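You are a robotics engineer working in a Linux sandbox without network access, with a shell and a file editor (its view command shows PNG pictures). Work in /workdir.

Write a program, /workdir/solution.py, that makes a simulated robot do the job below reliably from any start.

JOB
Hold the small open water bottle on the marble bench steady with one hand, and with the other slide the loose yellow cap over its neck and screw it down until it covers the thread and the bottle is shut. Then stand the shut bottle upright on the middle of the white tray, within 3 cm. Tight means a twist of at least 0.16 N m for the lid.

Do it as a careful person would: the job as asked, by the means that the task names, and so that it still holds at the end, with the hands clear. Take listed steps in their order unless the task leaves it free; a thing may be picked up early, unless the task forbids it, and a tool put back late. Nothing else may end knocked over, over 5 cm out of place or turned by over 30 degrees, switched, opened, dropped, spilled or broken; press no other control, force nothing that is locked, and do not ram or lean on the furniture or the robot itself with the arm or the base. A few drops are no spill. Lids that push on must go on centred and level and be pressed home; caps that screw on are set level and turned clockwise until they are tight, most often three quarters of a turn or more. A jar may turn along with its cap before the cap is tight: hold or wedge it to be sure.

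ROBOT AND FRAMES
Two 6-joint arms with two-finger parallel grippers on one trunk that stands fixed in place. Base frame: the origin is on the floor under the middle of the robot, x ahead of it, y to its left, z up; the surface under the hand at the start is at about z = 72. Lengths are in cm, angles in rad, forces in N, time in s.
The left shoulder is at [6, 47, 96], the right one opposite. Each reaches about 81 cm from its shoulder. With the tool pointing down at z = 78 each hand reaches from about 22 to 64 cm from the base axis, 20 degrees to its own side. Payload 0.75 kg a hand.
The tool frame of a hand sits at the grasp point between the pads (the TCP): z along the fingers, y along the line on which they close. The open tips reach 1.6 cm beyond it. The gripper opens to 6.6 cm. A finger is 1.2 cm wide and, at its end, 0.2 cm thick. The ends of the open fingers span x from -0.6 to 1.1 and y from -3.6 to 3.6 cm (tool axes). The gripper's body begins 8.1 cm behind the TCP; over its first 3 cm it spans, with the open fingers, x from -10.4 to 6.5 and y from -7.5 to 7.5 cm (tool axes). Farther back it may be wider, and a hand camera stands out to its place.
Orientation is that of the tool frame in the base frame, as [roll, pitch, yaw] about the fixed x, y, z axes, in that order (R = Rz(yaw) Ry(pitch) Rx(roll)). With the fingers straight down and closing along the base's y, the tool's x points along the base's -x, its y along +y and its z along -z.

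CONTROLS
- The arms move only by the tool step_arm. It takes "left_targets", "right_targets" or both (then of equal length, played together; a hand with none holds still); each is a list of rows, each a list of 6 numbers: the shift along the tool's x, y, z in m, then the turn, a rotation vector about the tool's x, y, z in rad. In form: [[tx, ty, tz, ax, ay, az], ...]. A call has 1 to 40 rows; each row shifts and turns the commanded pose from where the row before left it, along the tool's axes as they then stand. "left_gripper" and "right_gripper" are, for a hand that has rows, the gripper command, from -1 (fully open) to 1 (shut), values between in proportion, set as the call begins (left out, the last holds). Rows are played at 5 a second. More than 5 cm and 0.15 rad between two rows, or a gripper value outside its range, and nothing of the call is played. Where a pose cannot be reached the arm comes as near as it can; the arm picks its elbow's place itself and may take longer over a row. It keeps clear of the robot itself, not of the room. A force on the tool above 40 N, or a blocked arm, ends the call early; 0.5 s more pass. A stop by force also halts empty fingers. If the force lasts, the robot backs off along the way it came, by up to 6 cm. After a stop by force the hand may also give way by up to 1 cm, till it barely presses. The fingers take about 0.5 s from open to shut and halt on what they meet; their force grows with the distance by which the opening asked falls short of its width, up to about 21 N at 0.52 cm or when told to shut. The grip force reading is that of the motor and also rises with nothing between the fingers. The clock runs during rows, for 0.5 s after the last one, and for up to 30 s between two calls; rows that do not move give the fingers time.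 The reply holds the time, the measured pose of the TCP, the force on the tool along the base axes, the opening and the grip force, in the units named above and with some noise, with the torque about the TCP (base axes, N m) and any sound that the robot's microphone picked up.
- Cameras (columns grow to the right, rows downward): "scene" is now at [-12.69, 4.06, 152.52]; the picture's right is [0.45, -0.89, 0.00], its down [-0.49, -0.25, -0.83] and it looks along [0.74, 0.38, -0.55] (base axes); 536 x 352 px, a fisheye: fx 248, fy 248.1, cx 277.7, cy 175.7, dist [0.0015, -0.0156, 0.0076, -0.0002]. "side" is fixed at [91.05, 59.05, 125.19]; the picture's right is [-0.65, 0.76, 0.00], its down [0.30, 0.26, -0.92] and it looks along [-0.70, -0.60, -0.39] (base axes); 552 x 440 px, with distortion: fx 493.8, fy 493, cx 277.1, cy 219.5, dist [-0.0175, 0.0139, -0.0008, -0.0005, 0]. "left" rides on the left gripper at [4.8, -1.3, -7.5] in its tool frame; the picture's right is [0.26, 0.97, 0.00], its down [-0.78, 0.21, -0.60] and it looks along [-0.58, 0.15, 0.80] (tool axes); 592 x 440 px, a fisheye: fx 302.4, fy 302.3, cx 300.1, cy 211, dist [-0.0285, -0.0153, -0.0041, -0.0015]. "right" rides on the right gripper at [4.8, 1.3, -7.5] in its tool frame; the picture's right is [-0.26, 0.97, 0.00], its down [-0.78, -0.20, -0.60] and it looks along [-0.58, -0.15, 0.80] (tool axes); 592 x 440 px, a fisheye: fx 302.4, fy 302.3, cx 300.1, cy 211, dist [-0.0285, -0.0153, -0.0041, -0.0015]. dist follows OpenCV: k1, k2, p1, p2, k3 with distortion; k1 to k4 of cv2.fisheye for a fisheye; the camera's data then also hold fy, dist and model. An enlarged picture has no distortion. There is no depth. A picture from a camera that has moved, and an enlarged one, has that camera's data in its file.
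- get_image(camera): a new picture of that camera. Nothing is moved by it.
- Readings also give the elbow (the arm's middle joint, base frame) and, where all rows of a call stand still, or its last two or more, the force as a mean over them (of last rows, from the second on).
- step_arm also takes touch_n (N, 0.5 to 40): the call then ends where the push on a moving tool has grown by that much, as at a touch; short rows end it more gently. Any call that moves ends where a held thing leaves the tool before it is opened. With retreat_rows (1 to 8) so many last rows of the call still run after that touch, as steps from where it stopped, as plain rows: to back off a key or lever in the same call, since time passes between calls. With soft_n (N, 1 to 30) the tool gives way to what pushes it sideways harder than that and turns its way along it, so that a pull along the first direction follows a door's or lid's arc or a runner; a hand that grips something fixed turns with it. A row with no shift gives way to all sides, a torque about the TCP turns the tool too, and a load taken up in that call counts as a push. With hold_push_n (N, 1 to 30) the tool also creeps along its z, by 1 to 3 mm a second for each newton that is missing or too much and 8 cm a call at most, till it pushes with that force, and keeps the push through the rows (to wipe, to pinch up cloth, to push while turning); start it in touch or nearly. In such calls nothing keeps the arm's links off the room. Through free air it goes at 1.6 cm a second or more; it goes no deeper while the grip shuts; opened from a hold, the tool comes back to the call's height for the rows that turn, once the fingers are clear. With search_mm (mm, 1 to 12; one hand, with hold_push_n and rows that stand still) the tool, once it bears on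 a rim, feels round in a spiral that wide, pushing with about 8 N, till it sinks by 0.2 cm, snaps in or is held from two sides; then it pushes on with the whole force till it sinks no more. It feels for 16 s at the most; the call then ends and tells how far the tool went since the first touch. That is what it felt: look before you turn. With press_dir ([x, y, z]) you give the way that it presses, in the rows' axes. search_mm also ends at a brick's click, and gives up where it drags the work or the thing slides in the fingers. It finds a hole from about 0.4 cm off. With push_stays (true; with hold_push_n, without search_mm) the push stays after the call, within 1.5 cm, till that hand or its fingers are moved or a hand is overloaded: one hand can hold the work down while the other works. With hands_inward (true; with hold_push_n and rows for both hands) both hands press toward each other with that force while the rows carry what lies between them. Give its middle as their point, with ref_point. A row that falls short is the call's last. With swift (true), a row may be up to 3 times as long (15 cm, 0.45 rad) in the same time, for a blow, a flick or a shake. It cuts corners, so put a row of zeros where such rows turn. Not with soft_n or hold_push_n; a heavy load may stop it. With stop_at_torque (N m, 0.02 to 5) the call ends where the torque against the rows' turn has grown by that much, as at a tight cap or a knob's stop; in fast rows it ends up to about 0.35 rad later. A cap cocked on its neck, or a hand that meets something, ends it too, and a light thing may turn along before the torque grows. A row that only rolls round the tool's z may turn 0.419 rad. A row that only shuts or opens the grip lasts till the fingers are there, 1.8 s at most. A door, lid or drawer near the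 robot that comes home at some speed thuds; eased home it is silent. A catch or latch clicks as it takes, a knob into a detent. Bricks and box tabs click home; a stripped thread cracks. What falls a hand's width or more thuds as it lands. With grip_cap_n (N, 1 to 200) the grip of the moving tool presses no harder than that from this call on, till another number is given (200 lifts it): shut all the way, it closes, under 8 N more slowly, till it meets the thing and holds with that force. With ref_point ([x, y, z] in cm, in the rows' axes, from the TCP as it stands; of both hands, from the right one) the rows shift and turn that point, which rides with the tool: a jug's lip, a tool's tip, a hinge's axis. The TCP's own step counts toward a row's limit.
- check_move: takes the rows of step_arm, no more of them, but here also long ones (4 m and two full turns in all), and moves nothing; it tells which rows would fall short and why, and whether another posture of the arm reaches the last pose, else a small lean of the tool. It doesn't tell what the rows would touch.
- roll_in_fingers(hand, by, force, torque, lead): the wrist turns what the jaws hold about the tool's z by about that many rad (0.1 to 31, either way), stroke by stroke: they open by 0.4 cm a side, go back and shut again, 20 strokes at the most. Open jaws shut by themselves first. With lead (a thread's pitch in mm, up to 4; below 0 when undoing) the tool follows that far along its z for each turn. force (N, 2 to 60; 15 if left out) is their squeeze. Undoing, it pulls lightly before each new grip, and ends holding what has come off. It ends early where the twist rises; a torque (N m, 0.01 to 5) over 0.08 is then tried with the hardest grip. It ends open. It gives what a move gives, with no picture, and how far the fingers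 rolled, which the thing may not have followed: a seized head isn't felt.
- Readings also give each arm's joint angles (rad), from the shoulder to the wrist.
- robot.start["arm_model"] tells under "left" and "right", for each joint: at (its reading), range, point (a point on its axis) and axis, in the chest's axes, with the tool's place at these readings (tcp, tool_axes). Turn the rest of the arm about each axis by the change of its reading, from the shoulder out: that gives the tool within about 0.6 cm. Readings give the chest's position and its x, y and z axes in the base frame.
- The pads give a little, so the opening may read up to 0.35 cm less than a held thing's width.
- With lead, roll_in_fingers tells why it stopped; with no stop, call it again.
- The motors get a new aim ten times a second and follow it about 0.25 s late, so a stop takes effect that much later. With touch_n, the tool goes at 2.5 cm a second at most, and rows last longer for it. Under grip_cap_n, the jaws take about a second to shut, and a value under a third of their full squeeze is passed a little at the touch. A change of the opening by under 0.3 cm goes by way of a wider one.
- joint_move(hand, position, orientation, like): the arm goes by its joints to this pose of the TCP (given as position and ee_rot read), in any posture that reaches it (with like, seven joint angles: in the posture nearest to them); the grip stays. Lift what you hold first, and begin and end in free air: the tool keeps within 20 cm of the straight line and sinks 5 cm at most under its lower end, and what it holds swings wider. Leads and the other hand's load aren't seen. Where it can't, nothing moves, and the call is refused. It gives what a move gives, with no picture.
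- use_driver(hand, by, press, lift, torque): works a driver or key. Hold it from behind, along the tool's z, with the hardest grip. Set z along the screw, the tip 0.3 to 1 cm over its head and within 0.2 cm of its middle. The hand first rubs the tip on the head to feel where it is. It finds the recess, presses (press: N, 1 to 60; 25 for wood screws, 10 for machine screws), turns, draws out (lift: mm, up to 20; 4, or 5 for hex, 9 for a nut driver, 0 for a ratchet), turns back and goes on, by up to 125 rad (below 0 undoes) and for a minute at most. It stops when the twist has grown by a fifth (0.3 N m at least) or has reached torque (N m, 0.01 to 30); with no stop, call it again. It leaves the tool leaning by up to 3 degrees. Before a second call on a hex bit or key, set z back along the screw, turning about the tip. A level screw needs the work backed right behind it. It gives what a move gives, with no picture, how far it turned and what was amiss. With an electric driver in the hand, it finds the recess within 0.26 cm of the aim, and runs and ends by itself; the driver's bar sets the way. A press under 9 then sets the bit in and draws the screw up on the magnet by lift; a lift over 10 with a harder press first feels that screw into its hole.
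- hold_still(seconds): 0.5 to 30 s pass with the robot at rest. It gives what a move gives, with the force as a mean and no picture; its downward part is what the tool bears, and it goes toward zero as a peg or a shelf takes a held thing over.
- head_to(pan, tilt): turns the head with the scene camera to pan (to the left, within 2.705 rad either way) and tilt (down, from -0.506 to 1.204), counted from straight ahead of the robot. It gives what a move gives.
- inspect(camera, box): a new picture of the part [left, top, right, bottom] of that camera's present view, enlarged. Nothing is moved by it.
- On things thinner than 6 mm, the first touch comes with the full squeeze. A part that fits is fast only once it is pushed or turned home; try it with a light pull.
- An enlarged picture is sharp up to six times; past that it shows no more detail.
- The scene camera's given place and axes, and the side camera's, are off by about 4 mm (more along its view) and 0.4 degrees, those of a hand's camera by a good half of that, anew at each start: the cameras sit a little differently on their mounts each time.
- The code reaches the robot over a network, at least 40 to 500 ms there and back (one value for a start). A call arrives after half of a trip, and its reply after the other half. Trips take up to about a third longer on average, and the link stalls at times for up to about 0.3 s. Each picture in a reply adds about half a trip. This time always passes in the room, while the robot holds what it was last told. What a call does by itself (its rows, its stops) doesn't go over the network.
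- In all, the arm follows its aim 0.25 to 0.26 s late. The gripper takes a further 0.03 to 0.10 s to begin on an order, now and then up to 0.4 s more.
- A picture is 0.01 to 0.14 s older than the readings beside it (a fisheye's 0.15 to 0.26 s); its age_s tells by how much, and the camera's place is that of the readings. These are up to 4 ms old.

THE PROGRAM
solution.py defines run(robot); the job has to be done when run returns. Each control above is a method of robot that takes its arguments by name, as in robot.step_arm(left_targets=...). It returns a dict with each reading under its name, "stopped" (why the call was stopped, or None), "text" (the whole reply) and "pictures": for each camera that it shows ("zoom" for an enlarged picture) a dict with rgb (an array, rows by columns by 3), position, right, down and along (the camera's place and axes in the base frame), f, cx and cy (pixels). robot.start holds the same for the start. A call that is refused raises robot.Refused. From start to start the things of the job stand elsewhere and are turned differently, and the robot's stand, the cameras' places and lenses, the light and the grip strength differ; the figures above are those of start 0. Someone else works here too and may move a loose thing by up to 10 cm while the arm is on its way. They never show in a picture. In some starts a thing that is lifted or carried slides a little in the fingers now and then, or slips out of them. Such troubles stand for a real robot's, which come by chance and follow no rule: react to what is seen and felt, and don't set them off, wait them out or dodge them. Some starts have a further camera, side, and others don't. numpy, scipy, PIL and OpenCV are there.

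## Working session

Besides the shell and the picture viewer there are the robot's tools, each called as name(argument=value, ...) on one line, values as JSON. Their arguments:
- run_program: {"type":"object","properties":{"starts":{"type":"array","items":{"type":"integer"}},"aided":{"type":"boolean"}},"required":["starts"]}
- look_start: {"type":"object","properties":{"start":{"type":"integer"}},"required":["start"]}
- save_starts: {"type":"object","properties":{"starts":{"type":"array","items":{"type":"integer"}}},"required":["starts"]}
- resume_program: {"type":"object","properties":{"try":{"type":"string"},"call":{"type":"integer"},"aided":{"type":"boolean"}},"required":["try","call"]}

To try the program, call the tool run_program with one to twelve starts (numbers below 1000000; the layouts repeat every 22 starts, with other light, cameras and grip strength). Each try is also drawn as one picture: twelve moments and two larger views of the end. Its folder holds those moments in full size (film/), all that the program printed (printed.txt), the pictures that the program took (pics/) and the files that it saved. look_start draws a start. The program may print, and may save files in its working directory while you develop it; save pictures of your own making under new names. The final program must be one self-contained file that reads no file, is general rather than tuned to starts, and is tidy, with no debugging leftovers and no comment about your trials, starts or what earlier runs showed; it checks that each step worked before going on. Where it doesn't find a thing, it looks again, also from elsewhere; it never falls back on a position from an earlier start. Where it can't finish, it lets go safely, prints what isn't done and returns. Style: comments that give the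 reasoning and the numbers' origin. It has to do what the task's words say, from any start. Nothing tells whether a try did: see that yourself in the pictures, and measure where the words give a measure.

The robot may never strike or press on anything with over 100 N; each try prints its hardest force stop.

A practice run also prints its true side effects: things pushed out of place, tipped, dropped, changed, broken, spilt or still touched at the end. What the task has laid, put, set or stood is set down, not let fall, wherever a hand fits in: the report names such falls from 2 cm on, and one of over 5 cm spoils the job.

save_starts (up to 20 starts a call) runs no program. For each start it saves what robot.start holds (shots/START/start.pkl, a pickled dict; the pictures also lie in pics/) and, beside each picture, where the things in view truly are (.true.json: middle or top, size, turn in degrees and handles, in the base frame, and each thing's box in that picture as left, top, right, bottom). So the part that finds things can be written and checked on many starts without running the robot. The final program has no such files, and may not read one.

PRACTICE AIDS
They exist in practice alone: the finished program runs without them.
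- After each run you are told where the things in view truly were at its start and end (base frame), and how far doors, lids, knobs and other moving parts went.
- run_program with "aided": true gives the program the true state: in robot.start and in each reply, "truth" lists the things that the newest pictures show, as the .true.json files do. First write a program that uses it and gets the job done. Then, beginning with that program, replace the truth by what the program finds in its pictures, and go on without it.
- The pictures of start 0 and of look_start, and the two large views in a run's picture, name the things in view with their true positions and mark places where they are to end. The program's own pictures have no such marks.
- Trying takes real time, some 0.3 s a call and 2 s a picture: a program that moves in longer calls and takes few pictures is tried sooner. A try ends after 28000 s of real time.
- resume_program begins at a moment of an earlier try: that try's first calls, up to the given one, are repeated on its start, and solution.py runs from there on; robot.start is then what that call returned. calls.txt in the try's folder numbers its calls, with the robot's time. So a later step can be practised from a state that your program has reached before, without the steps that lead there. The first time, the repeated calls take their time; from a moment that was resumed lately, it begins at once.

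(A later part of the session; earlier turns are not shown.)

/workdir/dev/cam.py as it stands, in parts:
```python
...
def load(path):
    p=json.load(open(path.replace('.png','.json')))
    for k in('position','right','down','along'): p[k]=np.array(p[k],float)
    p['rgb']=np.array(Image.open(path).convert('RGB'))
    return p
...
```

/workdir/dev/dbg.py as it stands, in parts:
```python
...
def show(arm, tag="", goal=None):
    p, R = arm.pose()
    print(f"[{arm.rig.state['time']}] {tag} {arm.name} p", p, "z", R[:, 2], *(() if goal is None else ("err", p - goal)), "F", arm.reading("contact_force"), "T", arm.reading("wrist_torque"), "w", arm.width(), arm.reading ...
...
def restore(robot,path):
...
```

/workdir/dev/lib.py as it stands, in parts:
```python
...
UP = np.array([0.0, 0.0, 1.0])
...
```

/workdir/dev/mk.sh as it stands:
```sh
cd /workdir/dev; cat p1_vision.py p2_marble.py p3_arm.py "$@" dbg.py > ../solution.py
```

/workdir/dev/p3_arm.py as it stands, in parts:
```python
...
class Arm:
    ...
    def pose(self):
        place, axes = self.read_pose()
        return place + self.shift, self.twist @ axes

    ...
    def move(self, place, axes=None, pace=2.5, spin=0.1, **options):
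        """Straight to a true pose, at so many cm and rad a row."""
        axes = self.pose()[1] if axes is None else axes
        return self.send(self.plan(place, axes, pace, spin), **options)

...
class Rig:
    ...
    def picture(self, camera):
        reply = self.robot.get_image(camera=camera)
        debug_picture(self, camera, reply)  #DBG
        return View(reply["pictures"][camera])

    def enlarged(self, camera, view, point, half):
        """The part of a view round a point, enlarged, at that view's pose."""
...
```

```bash
cd /workdir; cat dev/p2_marble.py dev/p3_arm.py
```

```text
class Marble:
    """The veins of the bench as the head camera sees them: a map to find a hand camera by.

    The arms' readings are off by degrees, the head camera only by tenths of one. So a hand
    picture is laid flat on the bench and its pose is changed till the veins meet the map's.
    """

    CELL = 0.15
    XS, YS = np.arange(18, 85, CELL), np.arange(-66, 48, CELL)

    def __init__(self, views):
        self.grid = np.stack(np.broadcast_arrays(self.XS[:, None], self.YS, BENCH), -1)
        veins, seen = zip(*map(self.veins, views))
        self.map = sum(veins) / np.maximum(sum(seen), 1)

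    def veins(self, view):
        """Fine contrast of the marble seen from above, and where marble is seen at all."""
        rgb = cv2.GaussianBlur(view.colours(self.grid), (0, 0), 1.0) + 1
        share, light = blue_share(rgb), rgb.sum(2)
        seen = (share > 0.38) & (share < 0.74) & (light > 120)
        seen = cv2.erode(seen.astype(np.uint8), np.ones((5, 5), np.uint8)).astype(np.float32)
        grey = np.log(rgb[..., 1] + rgb[..., 2]) * seen
        smooth = cv2.GaussianBlur(grey, (0, 0), 6) / (cv2.GaussianBlur(seen, (0, 0), 6) + 1e-6)
        return np.clip((grey - smooth) * seen, -0.06, 0.06), seen   # clipped: shadows' edges

    def matches(self, view, half, reach):
        """Pairs of places: a patch of the picture, and where the map has that patch."""
        veins, seen = self.veins(view)
        pairs = []
        for i in range(half, len(self.XS) - half, half):
            for j in range(half, len(self.YS) - half, half):
                box = np.s_[i - half:i + half, j - half:j + half]
                if seen[box].mean() < 0.8:
                    continue
                top, left = max(i - half - reach, 0), max(j - half - reach, 0)
                area = self.map[top:i + half + reach, left:j + half + reach]
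                fit = cv2.matchTemplate(area, veins[box], cv2.TM_CCORR)
                a, b = np.unravel_index(fit.argmax(), fit.shape)
                if not (0 < a < fit.shape[0] - 1 and 0 < b < fit.shape[1] - 1):
                    continue
                full = np.linalg.norm(veins[box]) * np.linalg.norm(area[a:a + 2 * half, b:b + 2 * half])
                if fit[a, b] > 0.45 * full:
                    slip = [top + a + half - i + peak_offset(*fit[a - 1:a + 2, b]),
                            left + b + half - j + peak_offset(*fit[a, b - 1:b + 2]), 0]
                    pairs.append((self.grid[i, j], self.grid[i, j] + self.CELL * np.array(slip)))
        return np.array(pairs)

    def locate(self, view):
        """Puts the view at its true pose. False, with the view unchanged, if it can't."""
        place, axes = view.place, view.axes
        change = np.zeros(6)
        for half, reach, slack in ((24, 44, 3.0), (16, 8, 1.2), (16, 4, 0.8)):   # in cells
            pairs = self.matches(view, half, reach)
            if len(pairs) < 12:
                break
            rays = (pairs[:, 0] - view.place) @ view.axes

            def misses(change):
                eye, way = place + change[3:], rays @ (turn_of(change[:3]) @ axes).T
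                hit = eye + way * ((BENCH - eye[2]) / way[:, 2])[:, None]
                return (hit - pairs[:, 1])[:, :2] / self.CELL

            for scale in (10 * slack, 3 * slack, slack):
                change = least_squares(lambda c: np.r_[misses(c).ravel(), c[:3] * 10, c[3:]],
                                       change, loss="cauchy", f_scale=scale).x
            view.place, view.axes = place + change[3:], turn_of(change[:3]) @ axes
        else:
            good = np.linalg.norm(misses(change), axis=1) < 1.5
            self.last = (int(good.sum()), len(good))  #DBG
            if good.sum() >= 50 and good.mean() > 0.5:
                return True
        view.place, view.axes = place, axes
        return False


# ---------------------------------------------------------------- arms

FREE = [0, 1, 3, 4, 5, 6]    # the readings list seven joints, of which the third is fixed
# Friction holds each joint this far (rad) behind its command, whichever way it last went.
PLAY = np.array([2.5, 18.0, 7.0, 2.0, 3.0, 3.0]) / 1000
OPEN, SHUT, SPAN = -1.0, 1.0, 6.6


def pointing_down(heading):
    """Tool axes with the fingers straight down and the camera looking along the heading."""
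    return turn_of(heading * UP) @ np.diag([-1.0, 1.0, -1.0])


def pointing_out(heading, dip=0.0):
    """Tool axes with the fingers along the heading, closing level, the camera below."""
    return turn_of(heading * UP) @ turn_of([0, dip - np.pi / 2, 0]) @ pointing_down(0)


def opening(width):
    return 1 - 2 * width / SPAN


class Arm:
    """One arm, moved in true coordinates.

    It keeps three things: the pose last commanded (rows count from there), where each joint
    stands in its friction band, and how far the true hand lies from the pose that is read.
    """

    def __init__(self, rig, name):
        self.rig, self.name = rig, name
        model, chest = rig.robot.start["arm_model"][name], rig.robot.start["chest position"]
        self.rest = np.array(model["at"])[FREE]
        self.limits = np.array(model["range"])[FREE].T
        self.points = np.array(model["point"])[FREE] + chest
        self.hinges = unit(np.array(model["axis"])[FREE])
        self.rest_place = np.array(model["tcp"]) + chest
        self.rest_axes = Rotation.from_matrix(np.array(model["tool_axes"]).T).as_matrix()
        self.shoulder = self.points[1]
        self.shift, self.twist = np.zeros(3), np.eye(3)
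        self.forget_command()

    def reading(self, what):
        return np.array(self.rig.state[f"{self.name}_{what}"])

    def read_pose(self):
        return self.reading("position"), Rotation.from_euler("xyz", self.reading("ee_rot")).as_matrix()

    def pose(self):
        place, axes = self.read_pose()
        return place + self.shift, self.twist @ axes

    def width(self):
        return float(self.reading("grip_width"))

    def forward(self, joints):
        """The tool's place and axes at these joint angles, and the Jacobian."""
        turn, offset, hinges, points = np.eye(3), np.zeros(3), [], []
        for hinge, point, angle in zip(self.hinges, self.points, joints - self.rest):
            hinges.append(turn @ hinge)
            points.append(turn @ point + offset)
            step = turn_of(hinge * angle)
            offset, turn = offset + turn @ (point - step @ point), turn @ step
        place = turn @ self.rest_place + offset
        jacobian = np.c_[np.cross(hinges, place - np.array(points)), hinges].T
        return place, turn @ self.rest_axes, jacobian

    def inverse(self, place, axes, joints):
        """The joint angles near the given ones that reach a pose, or None."""
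        weight = np.array([1, 1, 1, 30, 30, 30])     # 1 rad counts as 30 cm
        for _ in range(50):
            at, turned, jacobian = self.forward(joints)
            miss = weight * np.r_[place - at, vector_of(axes @ turned.T)]
            if np.linalg.norm(miss) < 2e-3:
                return joints
            jacobian = weight[:, None] * jacobian
            step = np.linalg.solve(jacobian.T @ jacobian + 0.05 * np.eye(6), jacobian.T @ miss)
            joints = np.clip(joints + step * min(1, 0.3 / np.abs(step).max()), *self.limits)
        return None

    def joints(self):
        """From the tool's pose where that works, since it is read more finely than the joints."""
        coarse = self.reading("joint angles")[FREE]
        fine = self.inverse(*self.read_pose(), coarse)
        return coarse if fine is None else fine

    def forget_command(self):
        self.command, self.play = self.joints(), np.zeros(6)

    def plan(self, place, axes, pace, spin):
        """Joint commands along the straight way to a true pose, each led by its friction."""
        start_place, start_axes = self.read_pose()
        shift, turn = place - self.shift - start_place, vector_of(self.twist.T @ axes @ start_axes.T)
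        count = int(np.clip(np.ceil(max(np.linalg.norm(shift) / pace, np.linalg.norm(turn) / spin)), 1, 38))
        joints = turned_at = self.joints()
        base, play, commands = self.command - self.play - joints, self.play, []
        for part in np.arange(1, count + 1) / count:
            joints = self.inverse(start_place + part * shift, turn_of(part * turn) @ start_axes, joints)
            if joints is None:
                raise Trouble(f"the {self.name} hand cannot reach {np.round(place)}")
            moves = np.abs(joints - turned_at) > 0.0007
            play = np.where(moves, PLAY * np.sign(joints - turned_at), play)
            turned_at = np.where(moves, joints, turned_at)
            commands.append(base + joints + play)
        return commands

    def rows(self, commands):
        poses = [self.forward(joints)[:2] for joints in [self.command, *commands]]
        return [[*map(float, (p1 - p0) @ a0 / 100), *map(float, vector_of(a0.T @ a1))]
                for (p0, a0), (p1, a1) in zip(poses, poses[1:])]

    def send(self, commands, grip=None, **options):
        """Plays joint commands. True if they ran to their end."""
        before = self.joints()
        options[f"{self.name}_targets"] = self.rows(commands) + [[0.0] * 6]
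        if grip is not None:
            options[f"{self.name}_gripper"] = grip
        reply = self.rig.call("step_arm", **options)
        if reply["stopped"] or "out of reach" in reply["text"]:
            print("EARLY", self.name, reply["stopped"], [l for l in reply["text"].split("\n") if "reach" in l])  #DBG
            self.forget_command()
            return False
        self.play = np.clip(self.play + commands[-1] - self.command - (self.joints() - before), -PLAY, PLAY)
        self.command = commands[-1]
        return True

    def move(self, place, axes=None, pace=2.5, spin=0.1, **options):
        """Straight to a true pose, at so many cm and rad a row."""
        axes = self.pose()[1] if axes is None else axes
        return self.send(self.plan(place, axes, pace, spin), **options)

    def settle(self, place, axes, within=0.06, tries=5):
        """Repeats a move till the readings show the hand there."""
        for _ in range(tries):
            at, turned = self.pose()
            if np.linalg.norm(place - at) < within and np.linalg.norm(vector_of(axes @ turned.T)) < 0.01:
                break
            self.move(place, axes, pace=1.0)

    def roll(self, angle, sink=0.0, spin=0.14, **options):
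        """Turns the last joint alone, so about the fingers' true axis, while sinking so many cm."""
        down = np.linalg.solve(self.forward(self.command)[2], np.r_[-sink * UP, 0, 0, 0])
        count = int(np.ceil(abs(angle) / spin))
        return self.send([self.command + part * (down + angle * np.eye(6)[5])
                          for part in np.arange(1, count + 1) / count], **options)

    def grip(self, value, rows=3, **options):
        self.send([self.command] * rows, grip=value, **options)
        return self.width()

    def swing(self, place, axes, like):
        """By the joints to a true pose; for changes of posture, in free air."""
        place, axes = place - self.shift, self.twist.T @ axes
        joints = self.inverse(place, axes, np.array(like, float))
        if joints is None:
            raise Trouble(f"the {self.name} hand cannot reach {np.round(place)}")
        before = self.joints()
        self.rig.call("joint_move", hand=self.name, position=place.tolist(),
                      orientation=Rotation.from_matrix(axes).as_euler("xyz").tolist(),
                      like=np.insert(joints, 2, 0).tolist())
        self.command, self.play = joints, PLAY * np.sign(joints - before)

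    def look(self, marble=None):
        """A picture from the hand camera at its true pose; the marble, if given, renews that."""
        view = self.rig.picture(self.name)
        read_place, read_axes = view.place, view.axes
        tool = self.read_pose()[0]
        view.place = tool + self.shift + self.twist @ (read_place - tool)
        view.axes = self.twist @ read_axes
        view.located = marble is not None and marble.locate(view)
        if view.located:
            self.twist = view.axes @ read_axes.T
            self.shift = view.place + self.twist @ (tool - read_place) - tool
        if marble is not None: print("  look", self.name, view.located, getattr(marble, "last", None), "shift", self.shift, "twist", np.degrees(vector_of(self.twist)))  #DBG
        return view


class Trouble(Exception):
    """A step cannot be done."""


class Rig:
    """The robot with its latest readings."""

    def __init__(self, robot):
        self.robot, self.state = robot, robot.start
        self.left, self.right = Arm(self, "left"), Arm(self, "right")

    def call(self, tool, **arguments):
        self.state = getattr(self.robot, tool)(**arguments)
        return self.state

    def picture(self, camera):
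        reply = self.robot.get_image(camera=camera)
        debug_picture(self, camera, reply)  #DBG
        return View(reply["pictures"][camera])

    def enlarged(self, camera, view, point, half):
        """The part of a view round a point, enlarged, at that view's pose."""
        size = np.array(view.rgb.shape[1::-1])
        middle = np.clip(np.round(view.pixels(np.array(point, float))), half, size - half)
        box = [int(edge) for edge in (*(middle - half), *(middle + half))]
        reply = self.robot.inspect(camera=camera, box=box)
        debug_picture(self, "zoom", reply)  #DBG
        zoom = View(reply["pictures"]["zoom"])
        zoom.place, zoom.axes = view.place, view.axes
        return zoom
```

```bash
cd /workdir; cat dev/p4_job.py; cat dev/dbg.py; cat show.sh
```

```text
# ---------------------------------------------------------------- the job

PARK = {"left": np.array([22.0, 42.0, 110.0]), "right": np.array([28.0, -42.0, 110.0])}
TRAY_FLOOR = BENCH + 0.7
HAND = 20.0                # wrist to TCP
BODY_GRIP = 12.3           # over the foot: 2 cm under the cone, and over the centre of mass
CAP_GRIP = 1.1             # TCP over the cap's middle; the tips then end just over its rim
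LEAD = 0.3 / (2 * np.pi)   # cm that the cap sinks per rad


def flat(v):
    return np.linalg.norm(v[..., :2], axis=-1)


def bearing(v):
    return np.arctan2(v[..., 1], v[..., 0])


def way(heading):
    return np.stack([np.cos(heading), np.sin(heading), 0 * heading], -1)


def at(place, z):
    return np.array([place[0], place[1], z])


class Job:
    def __init__(self, robot):
        self.rig = Rig(robot)
        self.left, self.right = self.rig.left, self.rig.right
        self.floor = BENCH         # what the bottle stands on
        self.marble = self.wide = self.ring = self.cap = self.tray = None

    # ---- looking

    def survey(self):
        for arm in (self.right, self.left):
            self.park(arm)
        self.rig.call("head_to", pan=0, tilt=0.85)
        self.wide = self.rig.picture("scene")
        halves = [self.from_head([45, y, BENCH], 90) for y in (25, -25)]
        self.marble = Marble(halves)
        self.tray = find_tray(halves[0]) or find_tray(self.wide)
        self.cap = find_cap(halves[1])
        self.ring = self.find_bottle()
        if self.cap is None:
            self.cap = self.search_cap()
        print("survey ring", self.ring, "cap", self.cap, "tray", self.tray, truth(self.rig))  #DBG

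    def from_head(self, point, half):
        return self.rig.enlarged("scene", self.wide, point, half)

    def find_bottle(self):
        for guess in bottle_guesses(self.wide):
            ring = find_ring(self.from_head(guess + 13 * UP, 40), self.floor)
            if ring is not None:
                return ring
        raise Trouble("the bottle is not to be seen")

    def search_cap(self):
        for x, y in ((36, -28), (44, -22), (30, -12), (36, -42)):
            self.right.move(np.array([x, y, 101.0]), pointing_down(0))
            cap = find_cap(self.right.look(self.marble))
            if cap is not None:
                return cap
        raise Trouble("the cap is not to be seen")

    def check_bottle(self):
        ring = find_ring(self.from_head(self.ring - 7 * UP, 40), self.floor)
        print("  check", ring)  #DBG
        if ring is None or flat(ring - self.ring) > 1.0:
            raise Trouble("the bottle is not where it was")

    # ---- moving about

    def park(self, arm):
        place, axes = arm.pose()
        if axes[2, 2] > -0.5:
            arm.move(at(place, 106))
            arm.swing(PARK[arm.name], pointing_down(0), arm.rest)
            return
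        if place[2] < 97:
            arm.move(at(place, 97.5), pace=1.5)
        joints = arm.joints()
        if abs(joints[5] - joints[0]) > 1.2:
            arm.roll(joints[0] - joints[5], spin=0.3)
        arm.move(PARK[arm.name], pointing_down(0))

    def side_heading(self, place):
        """From the left shoulder, but turned right as far as keeps the hand off the platform."""
        room = np.minimum((place[..., 0] - 26) / HAND, (place[..., 0] - 29) / 11)
        return np.minimum(bearing(place - self.left.shoulder), -np.arccos(np.clip(room, -0.2, 1)))

    def unfit(self, places):
        """By how many cm a place for the bottle fails its worst demand; below 0 it is good."""
        wrist = places - HAND * way(self.side_heading(places))
        return np.max([flat(wrist - self.left.shoulder) - 47.5,
                       flat(places - self.right.shoulder) - 52.5,
                       12.5 - flat(places - self.cap),
                       29 - places[..., 0],
                       4.5 - tray_distance(places, self.tray)], 0)

    def lift(self, arm, z):
        place, axes = arm.pose()
        for _ in range(6):
            arm.move(at(place, z), axes, pace=0.6)
            show(arm, "lift", at(place, z))  #DBG
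            if arm.pose()[0][2] > z - 0.5:
                return
        raise Trouble("the bottle does not come up")

    def set_down(self, arm, goal, axes):
        height = arm.pose()[0][2]
        for _ in range(5):
            arm.move(goal - 0.2 * UP, axes, pace=0.4)
            show(arm, "lower", goal)  #DBG
            before, height = height, arm.pose()[0][2]
            if height < goal[2] + 0.05 or abs(before - height) < 0.05:
                break
        arm.grip(OPEN, rows=4)
        show(arm, "released", goal)  #DBG

    # ---- the steps

    def make_room(self):
        """The right hand carries the bottle by its neck to where both hands can work on it."""
        right = self.right
        places = np.mgrid[26:50:0.5, -25:10:0.5, 0:1].reshape(3, -1).T + self.ring[2] * UP
        spot = places[np.maximum(self.unfit(places), -3).__add__(0.01 * flat(places - self.ring)).argmin()]
        print("spot", spot, self.unfit(spot))  #DBG
        axes = pointing_out(bearing(self.ring - right.shoulder), 1.0)
        neck = self.ring + 0.9 * UP
        right.move(neck - 11 * axes[:, 2], axes)
        right.look(self.marble)
        self.check_bottle()
        for back in (5, 0):
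            right.move(neck - back * axes[:, 2], axes, pace=1.5)
            self.ring, seen = fit_ring(right.look(self.marble), self.ring, (0.4, 0.4, 0.1))
            print("  ring by hand", self.ring, seen)  #DBG
            if seen < 0.5:
                raise Trouble("the bottle is not where it was")
            neck = self.ring + 0.9 * UP
        right.settle(neck, axes, 0.25, 3)
        width = right.grip(SHUT, rows=4)
        show(right, "neck", neck)  #DBG
        if not 1.8 < width < 3.0:
            right.grip(OPEN)
            raise Trouble("the neck is not between the fingers")
        height = right.pose()[0][2]
        self.lift(right, height + 2.0)
        axes = pointing_out(bearing(spot - right.shoulder), 1.0)
        right.move(at(spot, height + 2.0), axes, pace=1.0, spin=0.05)
        show(right, "carried", at(spot, height + 2.0))  #DBG
        self.set_down(right, at(spot, height), axes)
        right.move(right.pose()[0] - 8 * axes[:, 2], pace=1.5)
        self.wide = self.rig.picture("scene")
        self.park(right)
        self.wide = self.rig.picture("scene")
        self.ring = self.find_bottle()

    def hold_bottle(self):
        """The left hand comes round the neck, slides down the cone and grips the body."""
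        left = self.left
        heading = self.side_heading(self.ring)
        level, dipped, ahead = pointing_out(heading), pointing_out(heading, 0.35), way(heading)
        standoff = self.ring - 16 * ahead
        wrist = standoff - HAND * ahead - left.shoulder
        left.swing(at(standoff, 104), dipped, [-bearing(wrist), 0.2, 2.2, 0, -0.8, 0])
        left.move(standoff + 2 * UP, dipped)
        if not left.look(self.marble).located:
            raise Trouble("the left hand cannot tell where it is")
        self.check_bottle()
        neck = self.ring - 1.0 * UP
        left.move(neck - 7 * ahead, level)
        self.check_bottle()
        left.move(neck, level, pace=1.5)
        left.settle(neck, level, 0.15, 3)
        self.check_bottle()
        body = at(self.ring, self.floor + BODY_GRIP)
        left.move(body + 3 * UP, level, pace=1.0)
        left.move(body, level, pace=0.6)
        show(left, "body", body)  #DBG
        width = left.grip(SHUT, rows=4)
        show(left, "held", body)  #DBG
        if not 5.3 < width < 6.3:
            raise Trouble("the bottle is not between the fingers")

    def pick_cap(self):
        right = self.right
        toward = bearing(self.ring - self.cap)
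        axes = pointing_down(toward - np.pi / 2 * np.sign(toward) if flat(self.ring - self.cap) < 17 else 0)
        right.move(at(self.cap, 98), axes)
        for height in (88, 79, 75.5):
            right.move(at(self.cap, height), axes, pace=2.0)
            cap = find_cap(right.look(self.marble))
            print("  cap", cap)  #DBG
            if cap is None or flat(cap - self.cap) > 2.0:
                raise Trouble("the cap is not where it was")
            self.cap = cap
        goal = self.cap + CAP_GRIP * UP
        right.move(goal, axes, pace=0.5)
        right.settle(goal, axes, 0.1, 3)
        width = right.grip(SHUT, rows=4)
        show(right, "cap", goal)  #DBG
        if not 2.8 < width < 3.3:
            raise Trouble("the cap is not between the fingers")
        right.move(at(goal, 97.2), axes, pace=2.0)

    def sight(self):
        """The held cap's middle and axis, and the band's middle, from the right camera."""
        right = self.right
        zoom = self.rig.enlarged("right", right.look(), self.ring + 2 * UP, 110)
        place, axes = right.pose()
        cap, axis, cap_seen = fit_cap(zoom, place + CAP_GRIP * axes[:, 2], -axes[:, 2], (0.3, 0.3, 0.3, 0.05))
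        ring, ring_seen = fit_ring(zoom, at(self.ring, self.floor + RING_UP), (0.5, 0.5, 0.15))
        print("  sight cap", cap, np.degrees(axis[:2]), round(cap_seen, 2), "ring", ring, round(ring_seen, 2), "off", cap - ring, "in tool", (cap - place) @ axes)  #DBG
        if min(cap_seen, ring_seen) < 0.5:
            raise Trouble("cap and neck are not to be made out")
        self.ring = ring
        return cap, axis

    def seat_cap(self):
        right, axes = self.right, pointing_down(0)
        right.move(at(self.ring, 97.2), axes, pace=2.0)
        right.look(self.marble)
        gap = 1.0
        for _ in range(8):
            cap, axis = self.sight()
            miss = self.ring + (LIP_UP - RING_UP + CAP_H / 2 + gap) * UP - cap
            if flat(miss) < 0.1 and miss[2] > -0.5:
                break
            right.move(right.pose()[0] + miss, axes, pace=0.6)
            gap = max(gap - 0.25, 0.4)
            show(right, "align")  #DBG
        checkpoint(self, "aligned")  #DBG
        seat = right.pose()[0] + self.ring + 1.4 * UP - cap
        for _ in range(3):
            right.move(seat - 0.1 * UP, axes, pace=0.25)
            show(right, "seat", seat)  #DBG
            if right.pose()[0][2] < seat[2] + 0.3:
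                return
        raise Trouble("the cap does not slide over the neck")

    def screw_cap(self):
        right = self.right
        turned = 0.0
        while turned < 12:
            before = right.joints()[5]
            room = 2.9 - before
            if room < 0.25:
                right.grip(opening(5.0))
                right.roll(-4.0, spin=0.4)
                right.grip(SHUT, rows=4)
                show(right, "regrip")  #DBG
                continue
            angle, spin = (min(room, 4.0 - turned + 0.01), 0.14) if turned < 3.9 else (min(room, 0.15), 0.05)
            done = right.roll(angle, angle * LEAD, spin, stop_at_torque=0.3)
            turned += right.joints()[5] - before
            self.rig.picture("scene")  #DBG
            show(right, f"turned {turned:.2f} L {self.left.reading('wrist_torque')[2]}")  #DBG
            if turned > 5.8:
                break
        right.grip(OPEN)

    def stand_on_tray(self):
        left = self.left
        over_foot = left.pose()[0][2] - self.floor
        high = BENCH + TRAY_RIM + 1.5 + over_foot
        self.lift(left, high)
        axes = pointing_out(self.side_heading(self.tray[0]))
        left.move(at(self.tray[0], high), axes, pace=1.2, spin=0.05)
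        show(left, "carried", at(self.tray[0], high))  #DBG
        tray = find_tray(self.from_head([45, 25, BENCH], 90))
        print("tray now", tray)  #DBG
        self.set_down(left, at(self.tray[0], TRAY_FLOOR + over_foot), axes)
        self.floor = TRAY_FLOOR
        self.park(left)
        self.wide = self.rig.picture("scene")
        self.ring = self.find_bottle()
        print("end ring", self.ring, "tray", find_tray(self.from_head([45, 25, BENCH], 90)))  #DBG

    def run(self):
        self.survey()
        if self.unfit(self.ring) > 0:
            self.make_room()
        self.hold_bottle()
        self.pick_cap()
        self.seat_cap()
        checkpoint(self, 'seated')  #DBG
        self.screw_cap()
        self.park(self.right)
        checkpoint(self, 'screwed')  #DBG
        self.stand_on_tray()


def run(robot):
    try:
        robot = Proxy(robot, robot.start)  #DBG
        Job(robot).run()
    except Trouble as trouble:
        print("NOT DONE:", trouble)


import pickle, os
np.set_printoptions(precision=2, suppress=True, linewidth=200)
def debug_picture(rig, camera, reply):
    if reply.get("truth"): rig.truth = {**getattr(rig, "truth", {}), **{t["name"]: t for t in reply["truth"]}}
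def truth(rig):
    T = {**getattr(rig, "truth", {}), **{t["name"]: t for t in rig.state.get("truth", [])}}
    return " ".join(f"{n[:5]} {T[n]['centre']} yaw {T[n]['yaw']} tilt {T[n]['tilt']};" for n in ("still water bottle", "lid") if n in T)
def show(arm, tag="", goal=None):
    p, R = arm.pose()
    print(f"[{arm.rig.state['time']}] {tag} {arm.name} p", p, "z", R[:, 2], *(() if goal is None else ("err", p - goal)), "F", arm.reading("contact_force"), "T", arm.reading("wrist_torque"), "w", arm.width(), arm.reading("gripper_force"), truth(arm.rig))
def extra(reply):
    print("   >>", reply["stopped"], [l for l in reply["text"].split("\n") if not l.startswith(("left_", "right_", "time", "chest", "head"))])
FITS=[]
def debug_fit(view, model, edges):
    im = cv2.resize(view.rgb.astype(np.uint8), None, fx=2, fy=2)
    for p in edges: cv2.circle(im, tuple(int(round(v*2+.5)) for v in p), 2, (255, 0, 0), -1)
    for p in model: cv2.circle(im, tuple(int(round(v*2+.5)) for v in p), 1, (0, 0, 255), -1)
    FITS.append(im)
    if os.path.basename(os.getcwd()) != "dev": cv2.imwrite(f"fit{len(FITS):02d}.jpg", im[..., ::-1])
class Proxy:
    def __init__(s,robot,start): s.r=robot; s.start=start; s.n=0; s.Refused=robot.Refused
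    def __getattr__(s,n):
        f=getattr(s.r,n)
        def g(**k):
            s.n+=1
            return f(**k)
        return g
def checkpoint(job,name):
    robot=job.rig.robot
    print("CHECKPOINT",name,robot.n)
    d={k:v for k,v in job.__dict__.items() if k not in('rig','left','right','marble','wide')}
    w=job.wide.__dict__.copy();w['rgb']=w['rgb'].astype(np.uint8)
    start={k:v for k,v in robot.start.items() if k!='pictures'}
    pickle.dump(dict(job=d,wide=w,map=job.marble.map.astype(np.float16),start=start,n=robot.n,arms={a.name:{k:v for k,v in a.__dict__.items() if k!='rig'} for a in(job.left,job.right)}),open(f'ck_{name}.pkl','wb'))
def restore(robot,path):
    S=pickle.load(open(path,'rb'))
    job=Job(Proxy(robot,S['start']));job.rig.robot.n=S['n']
    job.rig.call('hold_still',seconds=0.5)
    for a in(job.left,job.right): a.__dict__.update(S['arms'][a.name])
    m=Marble.__new__(Marble);m.grid=np.stack(np.broadcast_arrays(m.XS[:,None],m.YS,BENCH),-1);m.map=S['map'].astype(np.float32)
    job.__dict__.update(S['job']);job.marble=m
    job.wide=View.__new__(View);job.wide.__dict__.update(S['wide'])
    return job
# usage: show.sh run start
cat /workdir/runs/$1_start$2/printed.txt | sed 's/still /B/; s/ yaw / /g; s/ tilt / t/g; s/ p \[[^]]*\]\( z[^]]*\] err\)/\1/; s/  */ /g; s/\[ /[/g; s/ \]/]/g'
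```

```bash
cd /workdir; ls runs/017_start1 runs/017_start7 runs/017_start1/film; cat runs/017_start1/calls.txt | tail -30 | cut -c1-200; sh show.sh 017 1 | tail -25 | cut -c1-260
```

```text
runs/017_start1:
calls.txt
ck_aligned.pkl
ck_screwed.pkl
ck_seated.pkl
film
film.png
fit01.jpg
fit02.jpg
fit03.jpg
fit04.jpg
fit05.jpg
fit06.jpg
pics
printed.txt
solution.py

runs/017_start1/film:
00_0s.png
01_20s.png
02_40s.png
03_57s.png
04_85s.png
05_106s.png
06_114s.png
07_121s.png
08_128s.png
09_140s.png
10_153s.png
11_178s.png

runs/017_start7:
calls.txt
ck_aligned.pkl
ck_screwed.pkl
ck_seated.pkl
film
film.png
fit01.jpg
fit02.jpg
fit03.jpg
fit04.jpg
fit05.jpg
fit06.jpg
fit07.jpg
fit08.jpg
pics
printed.txt
solution.py
89 128.0 s get_image
90 129.7 s step_arm
91 129.8 s get_image
92 131.7 s step_arm
93 134.6 s step_arm
94 136.5 s step_arm
95 138.1 s step_arm
96 138.3 s get_image
97 139.7 s step_arm
98 139.9 s get_image
99 141.3 s step_arm
100 141.5 s get_image
101 143.0 s step_arm
102 143.2 s get_image
103 145.0 s step_arm
104 146.7 s step_arm
105 149.2 s step_arm
106 153.4 s step_arm
107 155.5 s step_arm
108 162.0 s step_arm
109 162.2 s inspect
110 165.7 s step_arm
111 168.7 s step_arm
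112 170.6 s step_arm
113 172.9 s step_arm
114 176.8 s joint_move
115 177.0 s get_image
116 177.3 s inspect
117 177.7 s inspect
118 178.0 s inspect
[120.6] turned 4.90 L -0.01 right p [32.42 -5.03 93.15] z [-0. -0.01 -1.] F [0.6 2.7 5.5] T [-0.08 0.28 0.02] w 3.01 19.5 B[32.8, -5.3, 82.7] -135.0 t0; lid [32.7, -5.3, 93.1] -24.0 t1;
[122.4] turned 5.05 L 0.01 right p [32.41 -5.04 93.16] z [-0. -0.01 -1.] F [-1.8 -2.8 1.5] T [0.12 0.07 0.04] w 3.01 19.6 B[32.8, -5.3, 82.7] -136.0 t0; lid [32.7, -5.3, 93.1] -33.0 t1;
[124.2] turned 5.20 L -0.04 right p [32.41 -5.04 93.15] z [-0. -0.01 -1.] F [-3.8 -6.2 1.] T [0.32 0.01 0.11] w 3.01 19.3 B[32.7, -5.3, 82.7] -136.0 t0; lid [32.7, -5.3, 93.0] -41.0 t1;
[126.0] turned 5.35 L -0.11 right p [32.46 -5.01 93.13] z [-0. -0.01 -1.] F [0.1 -0.8 3.2] T [0.21 0.15 0.15] w 3.01 19.6 B[32.8, -5.2, 82.7] -136.0 t0; lid [32.7, -5.3, 93.0] -50.0 t0;
[127.8] turned 5.49 L -0.17 right p [32.45 -5.01 93.12] z [-0. -0.01 -1.] F [-1. -2. 1.6] T [0.33 0.12 0.29] w 3.01 20.0 B[32.8, -5.3, 82.7] -136.0 t0; lid [32.7, -5.3, 93.0] -58.0 t0;
[129.7] turned 5.63 L -0.22 right p [32.44 -5.02 93.11] z [-0. -0.01 -1.] F [-4.7 -7.6 0.] T [0.38 0.07 0.35] w 3.01 19.8 B[32.8, -5.3, 82.7] -136.0 t0; lid [32.7, -5.3, 93.0] -66.0 t0;
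[136.5] regrip right p [32.47 -5.1 92.91] z [-0. -0.01 -1.] F [-5.6 -9.1 0.8] T [0.37 -0.19 -0.09] w 2.9 19.8 B[32.7, -5.3, 82.7] -136.0 t0; lid [32.7, -5.3, 93.0] -66.0 t0;
EARLY right stopped in row 3 (right hand): the torque grew by the amount asked; the commanded pose is now the measured one []
[138.1] turned 5.71 L 0.07 right p [32.45 -5.11 92.91] z [-0. -0.02 -1.] F [-6.4 -9.3 -5.2] T [0.28 -0.31 0.09] w 2.9 19.9 B[32.7, -5.3, 82.7] -136.0 t0; lid [32.7, -5.3, 93.0] -70.0 t0;
EARLY right stopped in row 3 (right hand): the torque grew by the amount asked; the commanded pose is now the measured one []
[139.7] turned 5.75 L 0.08 right p [32.39 -5.01 92.87] z [0. -0.01 -1.] F [-7.4 -10.1 -5.4] T [0.36 -0.33 -0.21] w 2.9 19.6 B[32.7, -5.3, 82.7] -136.0 t0; lid [32.6, -5.3, 93.0] -70.0 t0;
EARLY right stopped in row 4 (right hand): the torque grew by the amount asked; the commanded pose is now the measured one []
[141.3] turned 5.79 L 0.2 right p [32.33 -4.95 92.87] z [0. -0.01 -1.] F [-5.6 -8.4 -5.2] T [0.36 -0.27 -0.31] w 2.9 20.2 B[32.7, -5.3, 82.7] -136.0 t0; lid [32.7, -5.2, 93.0] -70.0 t0;
EARLY right stopped in row 4 (right hand): the torque grew by the amount asked; the commanded pose is now the measured one []
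[143.0] turned 5.84 L 0.21 right p [32.28 -4.92 92.87] z [0. -0.01 -1.] F [-7.9 -10.7 -6.2] T [0.32 -0.31 -0.28] w 2.9 19.7 B[32.7, -5.3, 82.7] -136.0 t0; lid [32.6, -5.2, 93.0] -70.0 t0;
CHECKPOINT screwed 106
[155.5] lift left z [0.3 -0.95 -0.] err [-0.25 0.12 -0.44] F [6.1 -11.4 -18.9] T [-0.38 -0.1 -0.03] w 5.18 16.8 B[32.4, -4.8, 82.7] -139.0 t1; lid [32.2, -4.7, 93.0] -73.0 t1;
[162.0] carried left z [0.87 -0.49 0.03] err [-0.09 -0.76 1.32] F [8. -9.5 -7.] T [-0.56 0.31 -0.09] w 3.71 18.1 B[47.3, 22.4, 82.6] -93.0 t26; lid [45.5, 26.5, 91.9] -21.0 t25;
tray now None
EARLY left stopped in row 12 (left hand): the force on the tool passed its limit at 40 N (the readings are from after the stop); the commanded pose is now the measured one []
[165.7] lower left z [0.88 -0.47 0.11] err [0.68 -0.3 4.09] F [-1.8 0.8 0.1] T [-0.07 0.56 -0.03] w 3.66 17.4 B[48.0, 22.8, 82.6] -87.0 t25; lid [46.3, 26.9, 92.0] -17.0 t25;
EARLY left stopped in row 12 (left hand): the force on the tool passed its limit at 40 N (the readings are from after the stop); the commanded pose is now the measured one []
[168.7] lower left z [0.88 -0.47 0.11] err [0.64 -0.32 4.08] F [-1.9 1.5 1.6] T [0.08 0.47 0.01] w 3.66 17.0 B[47.9, 22.8, 82.6] -87.0 t25; lid [46.3, 26.9, 92.0] -16.0 t25;
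[170.6] released left z [0.88 -0.47 0.12] err [0.64 -0.33 4.09] F [-0.8 0.5 0.1] T [-0.18 -0.21 0.05] w 6.56 0.1 B[47.9, 22.7, 82.6] -88.0 t25; lid [46.3, 26.7, 92.0] -18.0 t25;
end ring [44.83 26.52 92.55] tray (array([47.5, 34.5, 73.9]), np.float64(1.6755160819145565))
```

View /workdir/start0/pics/000_side.png

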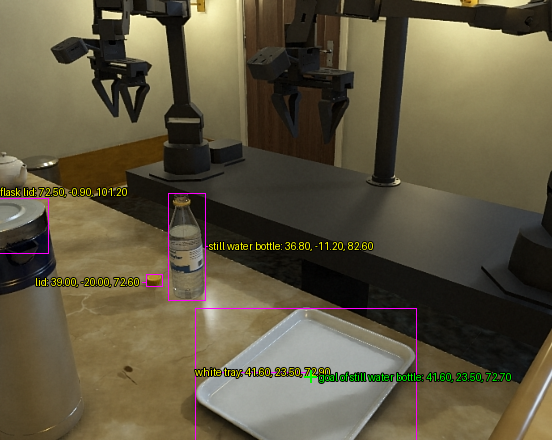

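```bash
cd /workdir; python3 - <<'E'
import json,glob
for s in range(22):
    T={}
    for f in glob.glob(f'shots/{s}/pics/*.true.json'):
        d=json.load(open(f))
        d=d if isinstance(d,list) else d.get('things',d)
        for t in d: T[t['name']]=t
    b=T.get('still water bottle',{}); c=T.get('lid',{}); tr=T.get('white tray',{})
    print(s,b.get('centre'),c.get('centre'),tr.get('centre'),tr.get('yaw'))
print(json.dumps(T['still water bottle']),json.dumps(T['white tray']))
E
cat dev/t4.py
```

```text
0 [36.8, -11.2, 82.6] [39.0, -20.0, 72.6] [41.6, 23.5, 72.9] 94.0
1 [52.4, -7.5, 82.6] [39.0, -20.0, 72.6] [47.2, 25.3, 72.9] 90.0
2 [54.1, -11.1, 82.6] [39.0, -20.0, 72.6] [37.4, 21.8, 72.9] -122.0
3 [33.4, -5.2, 82.6] [39.0, -20.0, 72.6] [37.4, 16.8, 72.9] 11.0
4 [39.9, -3.2, 82.6] [39.0, -20.0, 72.6] [43.1, 24.1, 72.9] -140.0
5 [31.8, -5.5, 82.6] [39.0, -20.0, 72.6] [40.3, 22.3, 72.9] 30.0
6 [41.7, -12.6, 82.6] [39.0, -25.0, 72.6] [35.8, 11.0, 72.9] -120.0
7 [41.1, -9.4, 82.6] [39.0, -25.0, 72.6] [44.9, 16.5, 72.9] -127.0
8 [34.8, -19.0, 82.6] [44.0, -20.0, 72.6] [40.3, 19.2, 72.9] -147.0
9 [41.4, -7.4, 82.6] [39.0, -25.0, 72.6] [39.8, 16.4, 72.9] 98.0
10 [47.7, -4.2, 82.6] [39.0, -20.0, 72.6] [40.5, 34.1, 72.9] 20.0
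11 [41.7, -10.2, 82.6] [44.0, -20.0, 72.6] [47.3, 15.4, 72.9] 1.0
12 [39.3, -10.0, 82.6] [39.0, -20.0, 72.6] [43.1, 12.7, 72.9] 111.0
13 [56.5, -10.8, 82.6] [39.0, -25.0, 72.6] [33.2, 16.0, 72.9] -79.0
14 [51.1, -7.0, 82.6] [39.0, -15.0, 72.6] [34.6, 16.5, 72.9] -46.0
15 [40.4, -8.8, 82.6] [39.0, -20.0, 72.6] [42.2, 18.0, 72.9] -24.0
16 [35.2, -12.2, 82.6] [39.0, -20.0, 72.6] [41.9, 13.0, 72.9] 72.0
17 [51.8, -14.9, 82.6] [44.0, -25.0, 72.6] [46.7, 12.7, 72.9] 66.0
18 [26.4, -16.4, 82.6] [39.0, -20.0, 72.6] [34.1, 8.4, 72.9] 165.0
19 [49.7, -10.1, 82.6] [39.0, -25.0, 72.6] [35.5, 23.2, 72.9] 60.0
20 [32.1, -10.4, 82.6] [39.0, -15.0, 72.6] [40.7, 28.4, 72.9] 5.0
21 [39.2, -9.1, 82.6] [39.0, -20.0, 72.6] [34.1, 17.5, 72.9] 155.0
{"name": "still water bottle", "centre": [39.2, -9.1, 82.6], "size": [6.4, 6.4, 21.3], "yaw": -125.0, "tilt": 0, "foot_top_z": [72.0, 93.3], "box": [35, 58, 167, 154]} {"name": "white tray", "centre": [34.1, 17.5, 72.9], "size": [23.1, 29.7, 1.9], "yaw": 155.0, "tilt": 0, "foot_top_z": [72.0, 73.9], "box": [194, -36, 471, 206]}
from lib import *
import json,glob
SL,SR=np.array([6,47,0.]),np.array([6,-47,0.])
def level_heading(p):
    d=p-SL; h=np.arctan2(d[...,1],d[...,0])
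    return np.minimum(h,-np.arccos(np.clip(np.minimum((p[...,0]-26)/20,(p[...,0]-29)/11),-0.2,1)))
def faults(p,cap,tray):
    h=level_heading(p);w=p-20*np.stack([np.cos(h),np.sin(h),0*h],-1)
    return np.stack([np.linalg.norm((w-SL)[...,:2],axis=-1)-47.5,np.linalg.norm((p-SR)[...,:2],axis=-1)-52.5,12.5-np.linalg.norm((p-cap)[...,:2],axis=-1),29-p[...,0],4.5-tray_distance(p,tray)],-1)
G=np.mgrid[24:50:0.5,-25:10:0.5,0:1].reshape(3,-1).T
for s in range(22):
    T={}
    for f in glob.glob(f'../shots/{s}/pics/*.true.json'):
        for t in json.load(open(f))['things']: T[t['name']]=t
    b=np.array(T['still water bottle']['centre']);c=np.array(T['lid']['centre']);t=(np.array(T['white tray']['centre']),np.radians(T['white tray']['yaw']))
    f=faults(G,c,t).max(1);i=f.argmin()
    print(s,b[:2],'now %.1f'%faults(b,c,t).max(),faults(b,c,t),'best',G[i,:2],'%.1f'%f[i],faults(G[i],c,t))
```

View /workdir/runs/017_start7/film.png

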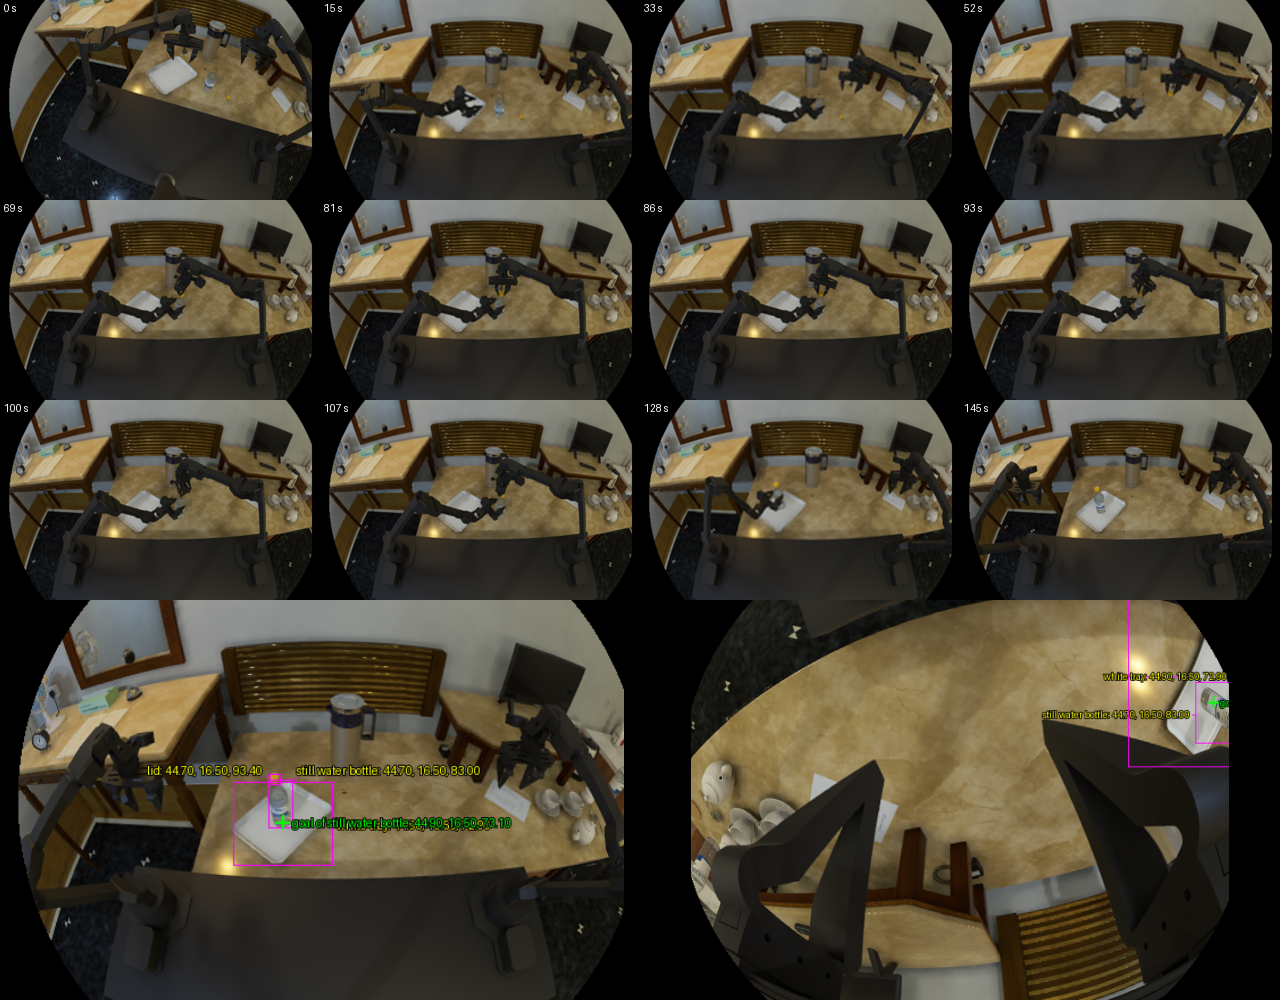

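```bash
cd /workdir; cat > dev/e10.py <<'E'

def run(robot):
    job=restore(robot,'/workdir/runs/017_start1/ck_screwed.pkl')
    L=job.left
    show(L,'start')
    p,R=L.pose()
    for k in range(1,14):
        L.move(p+0.3*k*UP,R,pace=0.3)
        show(L,f'up {0.3*k:.1f}')
        if k in (1,6,13):
            job.rig.picture('left'); job.rig.enlarged('scene',job.wide,job.ring-7*UP,40)
E
sh dev/mk.sh p4_job.py e10.py
```

```text
(no output)
```

resume_program(try="017_start1", call=106, aided=true)

```text
start 1: the program ran to its end; ended at 175 s after 20 calls; force stops 0; side effects: water bottle is still touched; picture: runs/018_start1/film.png
truly, at the start (base frame, cm): still water bottle middle [52.4, -7.5, 82.6], turned -152.0 degrees; white tray middle [47.2, 25.3, 72.9], turned 90.0 degrees; lid middle [39.0, -20.0, 72.6], turned -90.0 degrees; flask lid middle [72.5, -0.9, 101.2], turned -87.0 degrees; steel flask middle [72.6, -2.4, 86.6], turned -87.0 degrees
truly, at the end (base frame, cm): still water bottle middle [32.6, -4.7, 82.7], turned -143.0 degrees; white tray middle [47.2, 25.3, 72.9], turned 90.0 degrees; lid middle [32.5, -4.6, 93.0], turned -77.0 degrees; steel flask middle [72.6, -2.4, 86.6], turned -87.0 degrees; flask lid middle [72.5, -0.9, 101.2], turned -87.0 degrees
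truly, parts that move: left low cupboard door turns from 0 (shut) to 108 (open) degrees: 0 at the start, 0 to 0 on the way, 0 at the end
] yaw -136.0 tilt 0; lid [32.7, -5.2, 93.0] yaw -70.0 tilt 0;
[157.8] up 0.6 left p [32.37 -4.82 84.42] z [ 0.31 -0.95 -0.01] F [  7.1 -10.7 -20.2] T [-0.44 -0.08 -0.01] w 5.86 19.2 still [32.7, -5.0, 82.8] yaw -136.0 tilt 1; lid [32.7, -5.2, 93.1] yaw -70.0 tilt 1;
[159.9] up 0.9 left p [32.28 -5.06 85.87] z [ 0.3  -0.95  0.02] F [-1.6  0.5 -1.4] T [0.44 0.21 0.13] w 5.79 20.0 still [32.5, -5.1, 82.7] yaw -136.0 tilt 0; lid [32.5, -5.1, 93.0] yaw -70.0 tilt 0;
[161.2] up 1.2 left p [32.52 -5.03 85.86] z [ 0.31 -0.95  0.02] F [-5.3 10.2  3.4] T [-0.41 -0.16 -0.15] w 5.79 19.9 still [32.7, -5.1, 82.7] yaw -136.0 tilt 0; lid [32.7, -5.0, 93.0] yaw -70.0 tilt 0;
[162.5] up 1.5 left p [32.52 -5.01 85.85] z [ 0.32 -0.95  0.01] F [  6.7 -11.7 -10.1] T [ 0.04 -0.03  0.05] w 5.79 20.2 still [32.7, -5.0, 82.7] yaw -136.0 tilt 0; lid [32.7, -5.0, 93.0] yaw -70.0 tilt 0;
[163.6] up 1.8 left p [32.31 -4.93 85.86] z [ 0.31 -0.95  0.  ] F [  6.7 -13.1 -10. ] T [0.44 0.18 0.12] w 5.79 20.3 still [32.5, -4.9, 82.7] yaw -136.0 tilt 0; lid [32.6, -5.0, 93.0] yaw -70.0 tilt 0;
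[166.1] up 2.1 left p [32.49 -5.01 87.1 ] z [ 0.31 -0.95  0.02] F [  4.7 -10.2  -5.4] T [0.06 0.08 0.1 ] w 5.3 19.7 still [32.6, -4.8, 82.7] yaw -136.0 tilt 1; lid [32.7, -4.8, 93.0] yaw -70.0 tilt 1;
[167.4] up 2.4 left p [32.44 -5.01 87.09] z [ 0.31 -0.95  0.02] F [ 1.2 -3.4  1.5] T [0.47 0.14 0.15] w 5.28 18.4 still [32.6, -4.8, 82.7] yaw -136.0 tilt 0; lid [32.6, -4.8, 93.0] yaw -71.0 tilt 0;
[168.5] up 2.7 left p [32.42 -5.03 87.09] z [ 0.31 -0.95  0.01] F [  5.6 -10.8 -15.5] T [-0.48 -0.18  0.05] w 5.26 18.8 still [32.6, -4.8, 82.7] yaw -137.0 tilt 0; lid [32.6, -4.8, 93.0] yaw -71.0 tilt 0;
[169.7] up 3.0 left p [32.45 -4.89 87.13] z [ 0.31 -0.95  0.01] F [  6.7 -11.2 -17.2] T [-0.4  -0.12 -0.11] w 5.26 18.9 still [32.6, -4.7, 82.7] yaw -137.0 tilt 1; lid [32.6, -4.6, 93.0] yaw -71.0 tilt 1;
[171.0] up 3.3 left p [32.43 -4.8  87.28] z [ 0.31 -0.95  0.  ] F [  7.6 -10.8 -17.8] T [-0.45 -0.19 -0.13] w 5.15 17.1 still [32.6, -4.6, 82.7] yaw -138.0 tilt 1; lid [32.5, -4.5, 93.0] yaw -72.0 tilt 1;
[172.5] up 3.6 left p [32.41 -4.9  87.91] z [ 0.31 -0.95  0.01] F [  2.6  -3.1 -13.9] T [-0.1  -0.02 -0.09] w 4.67 20.1 still [32.6, -4.7, 82.7] yaw -142.0 tilt 1; lid [32.4, -4.6, 93.0] yaw -76.0 tilt 1;
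[173.9] up 3.9 left p [32.45 -4.94 88.03] z [ 0.31 -0.95  0.01] F [  0.3  -3.4 -15.8] T [-0.48 -0.13  0.  ] w 4.58 18.6 still [32.6, -4.7, 82.7] yaw -143.0 tilt 1; lid [32.5, -4.6, 93.0] yaw -77.0 tilt 1;
```

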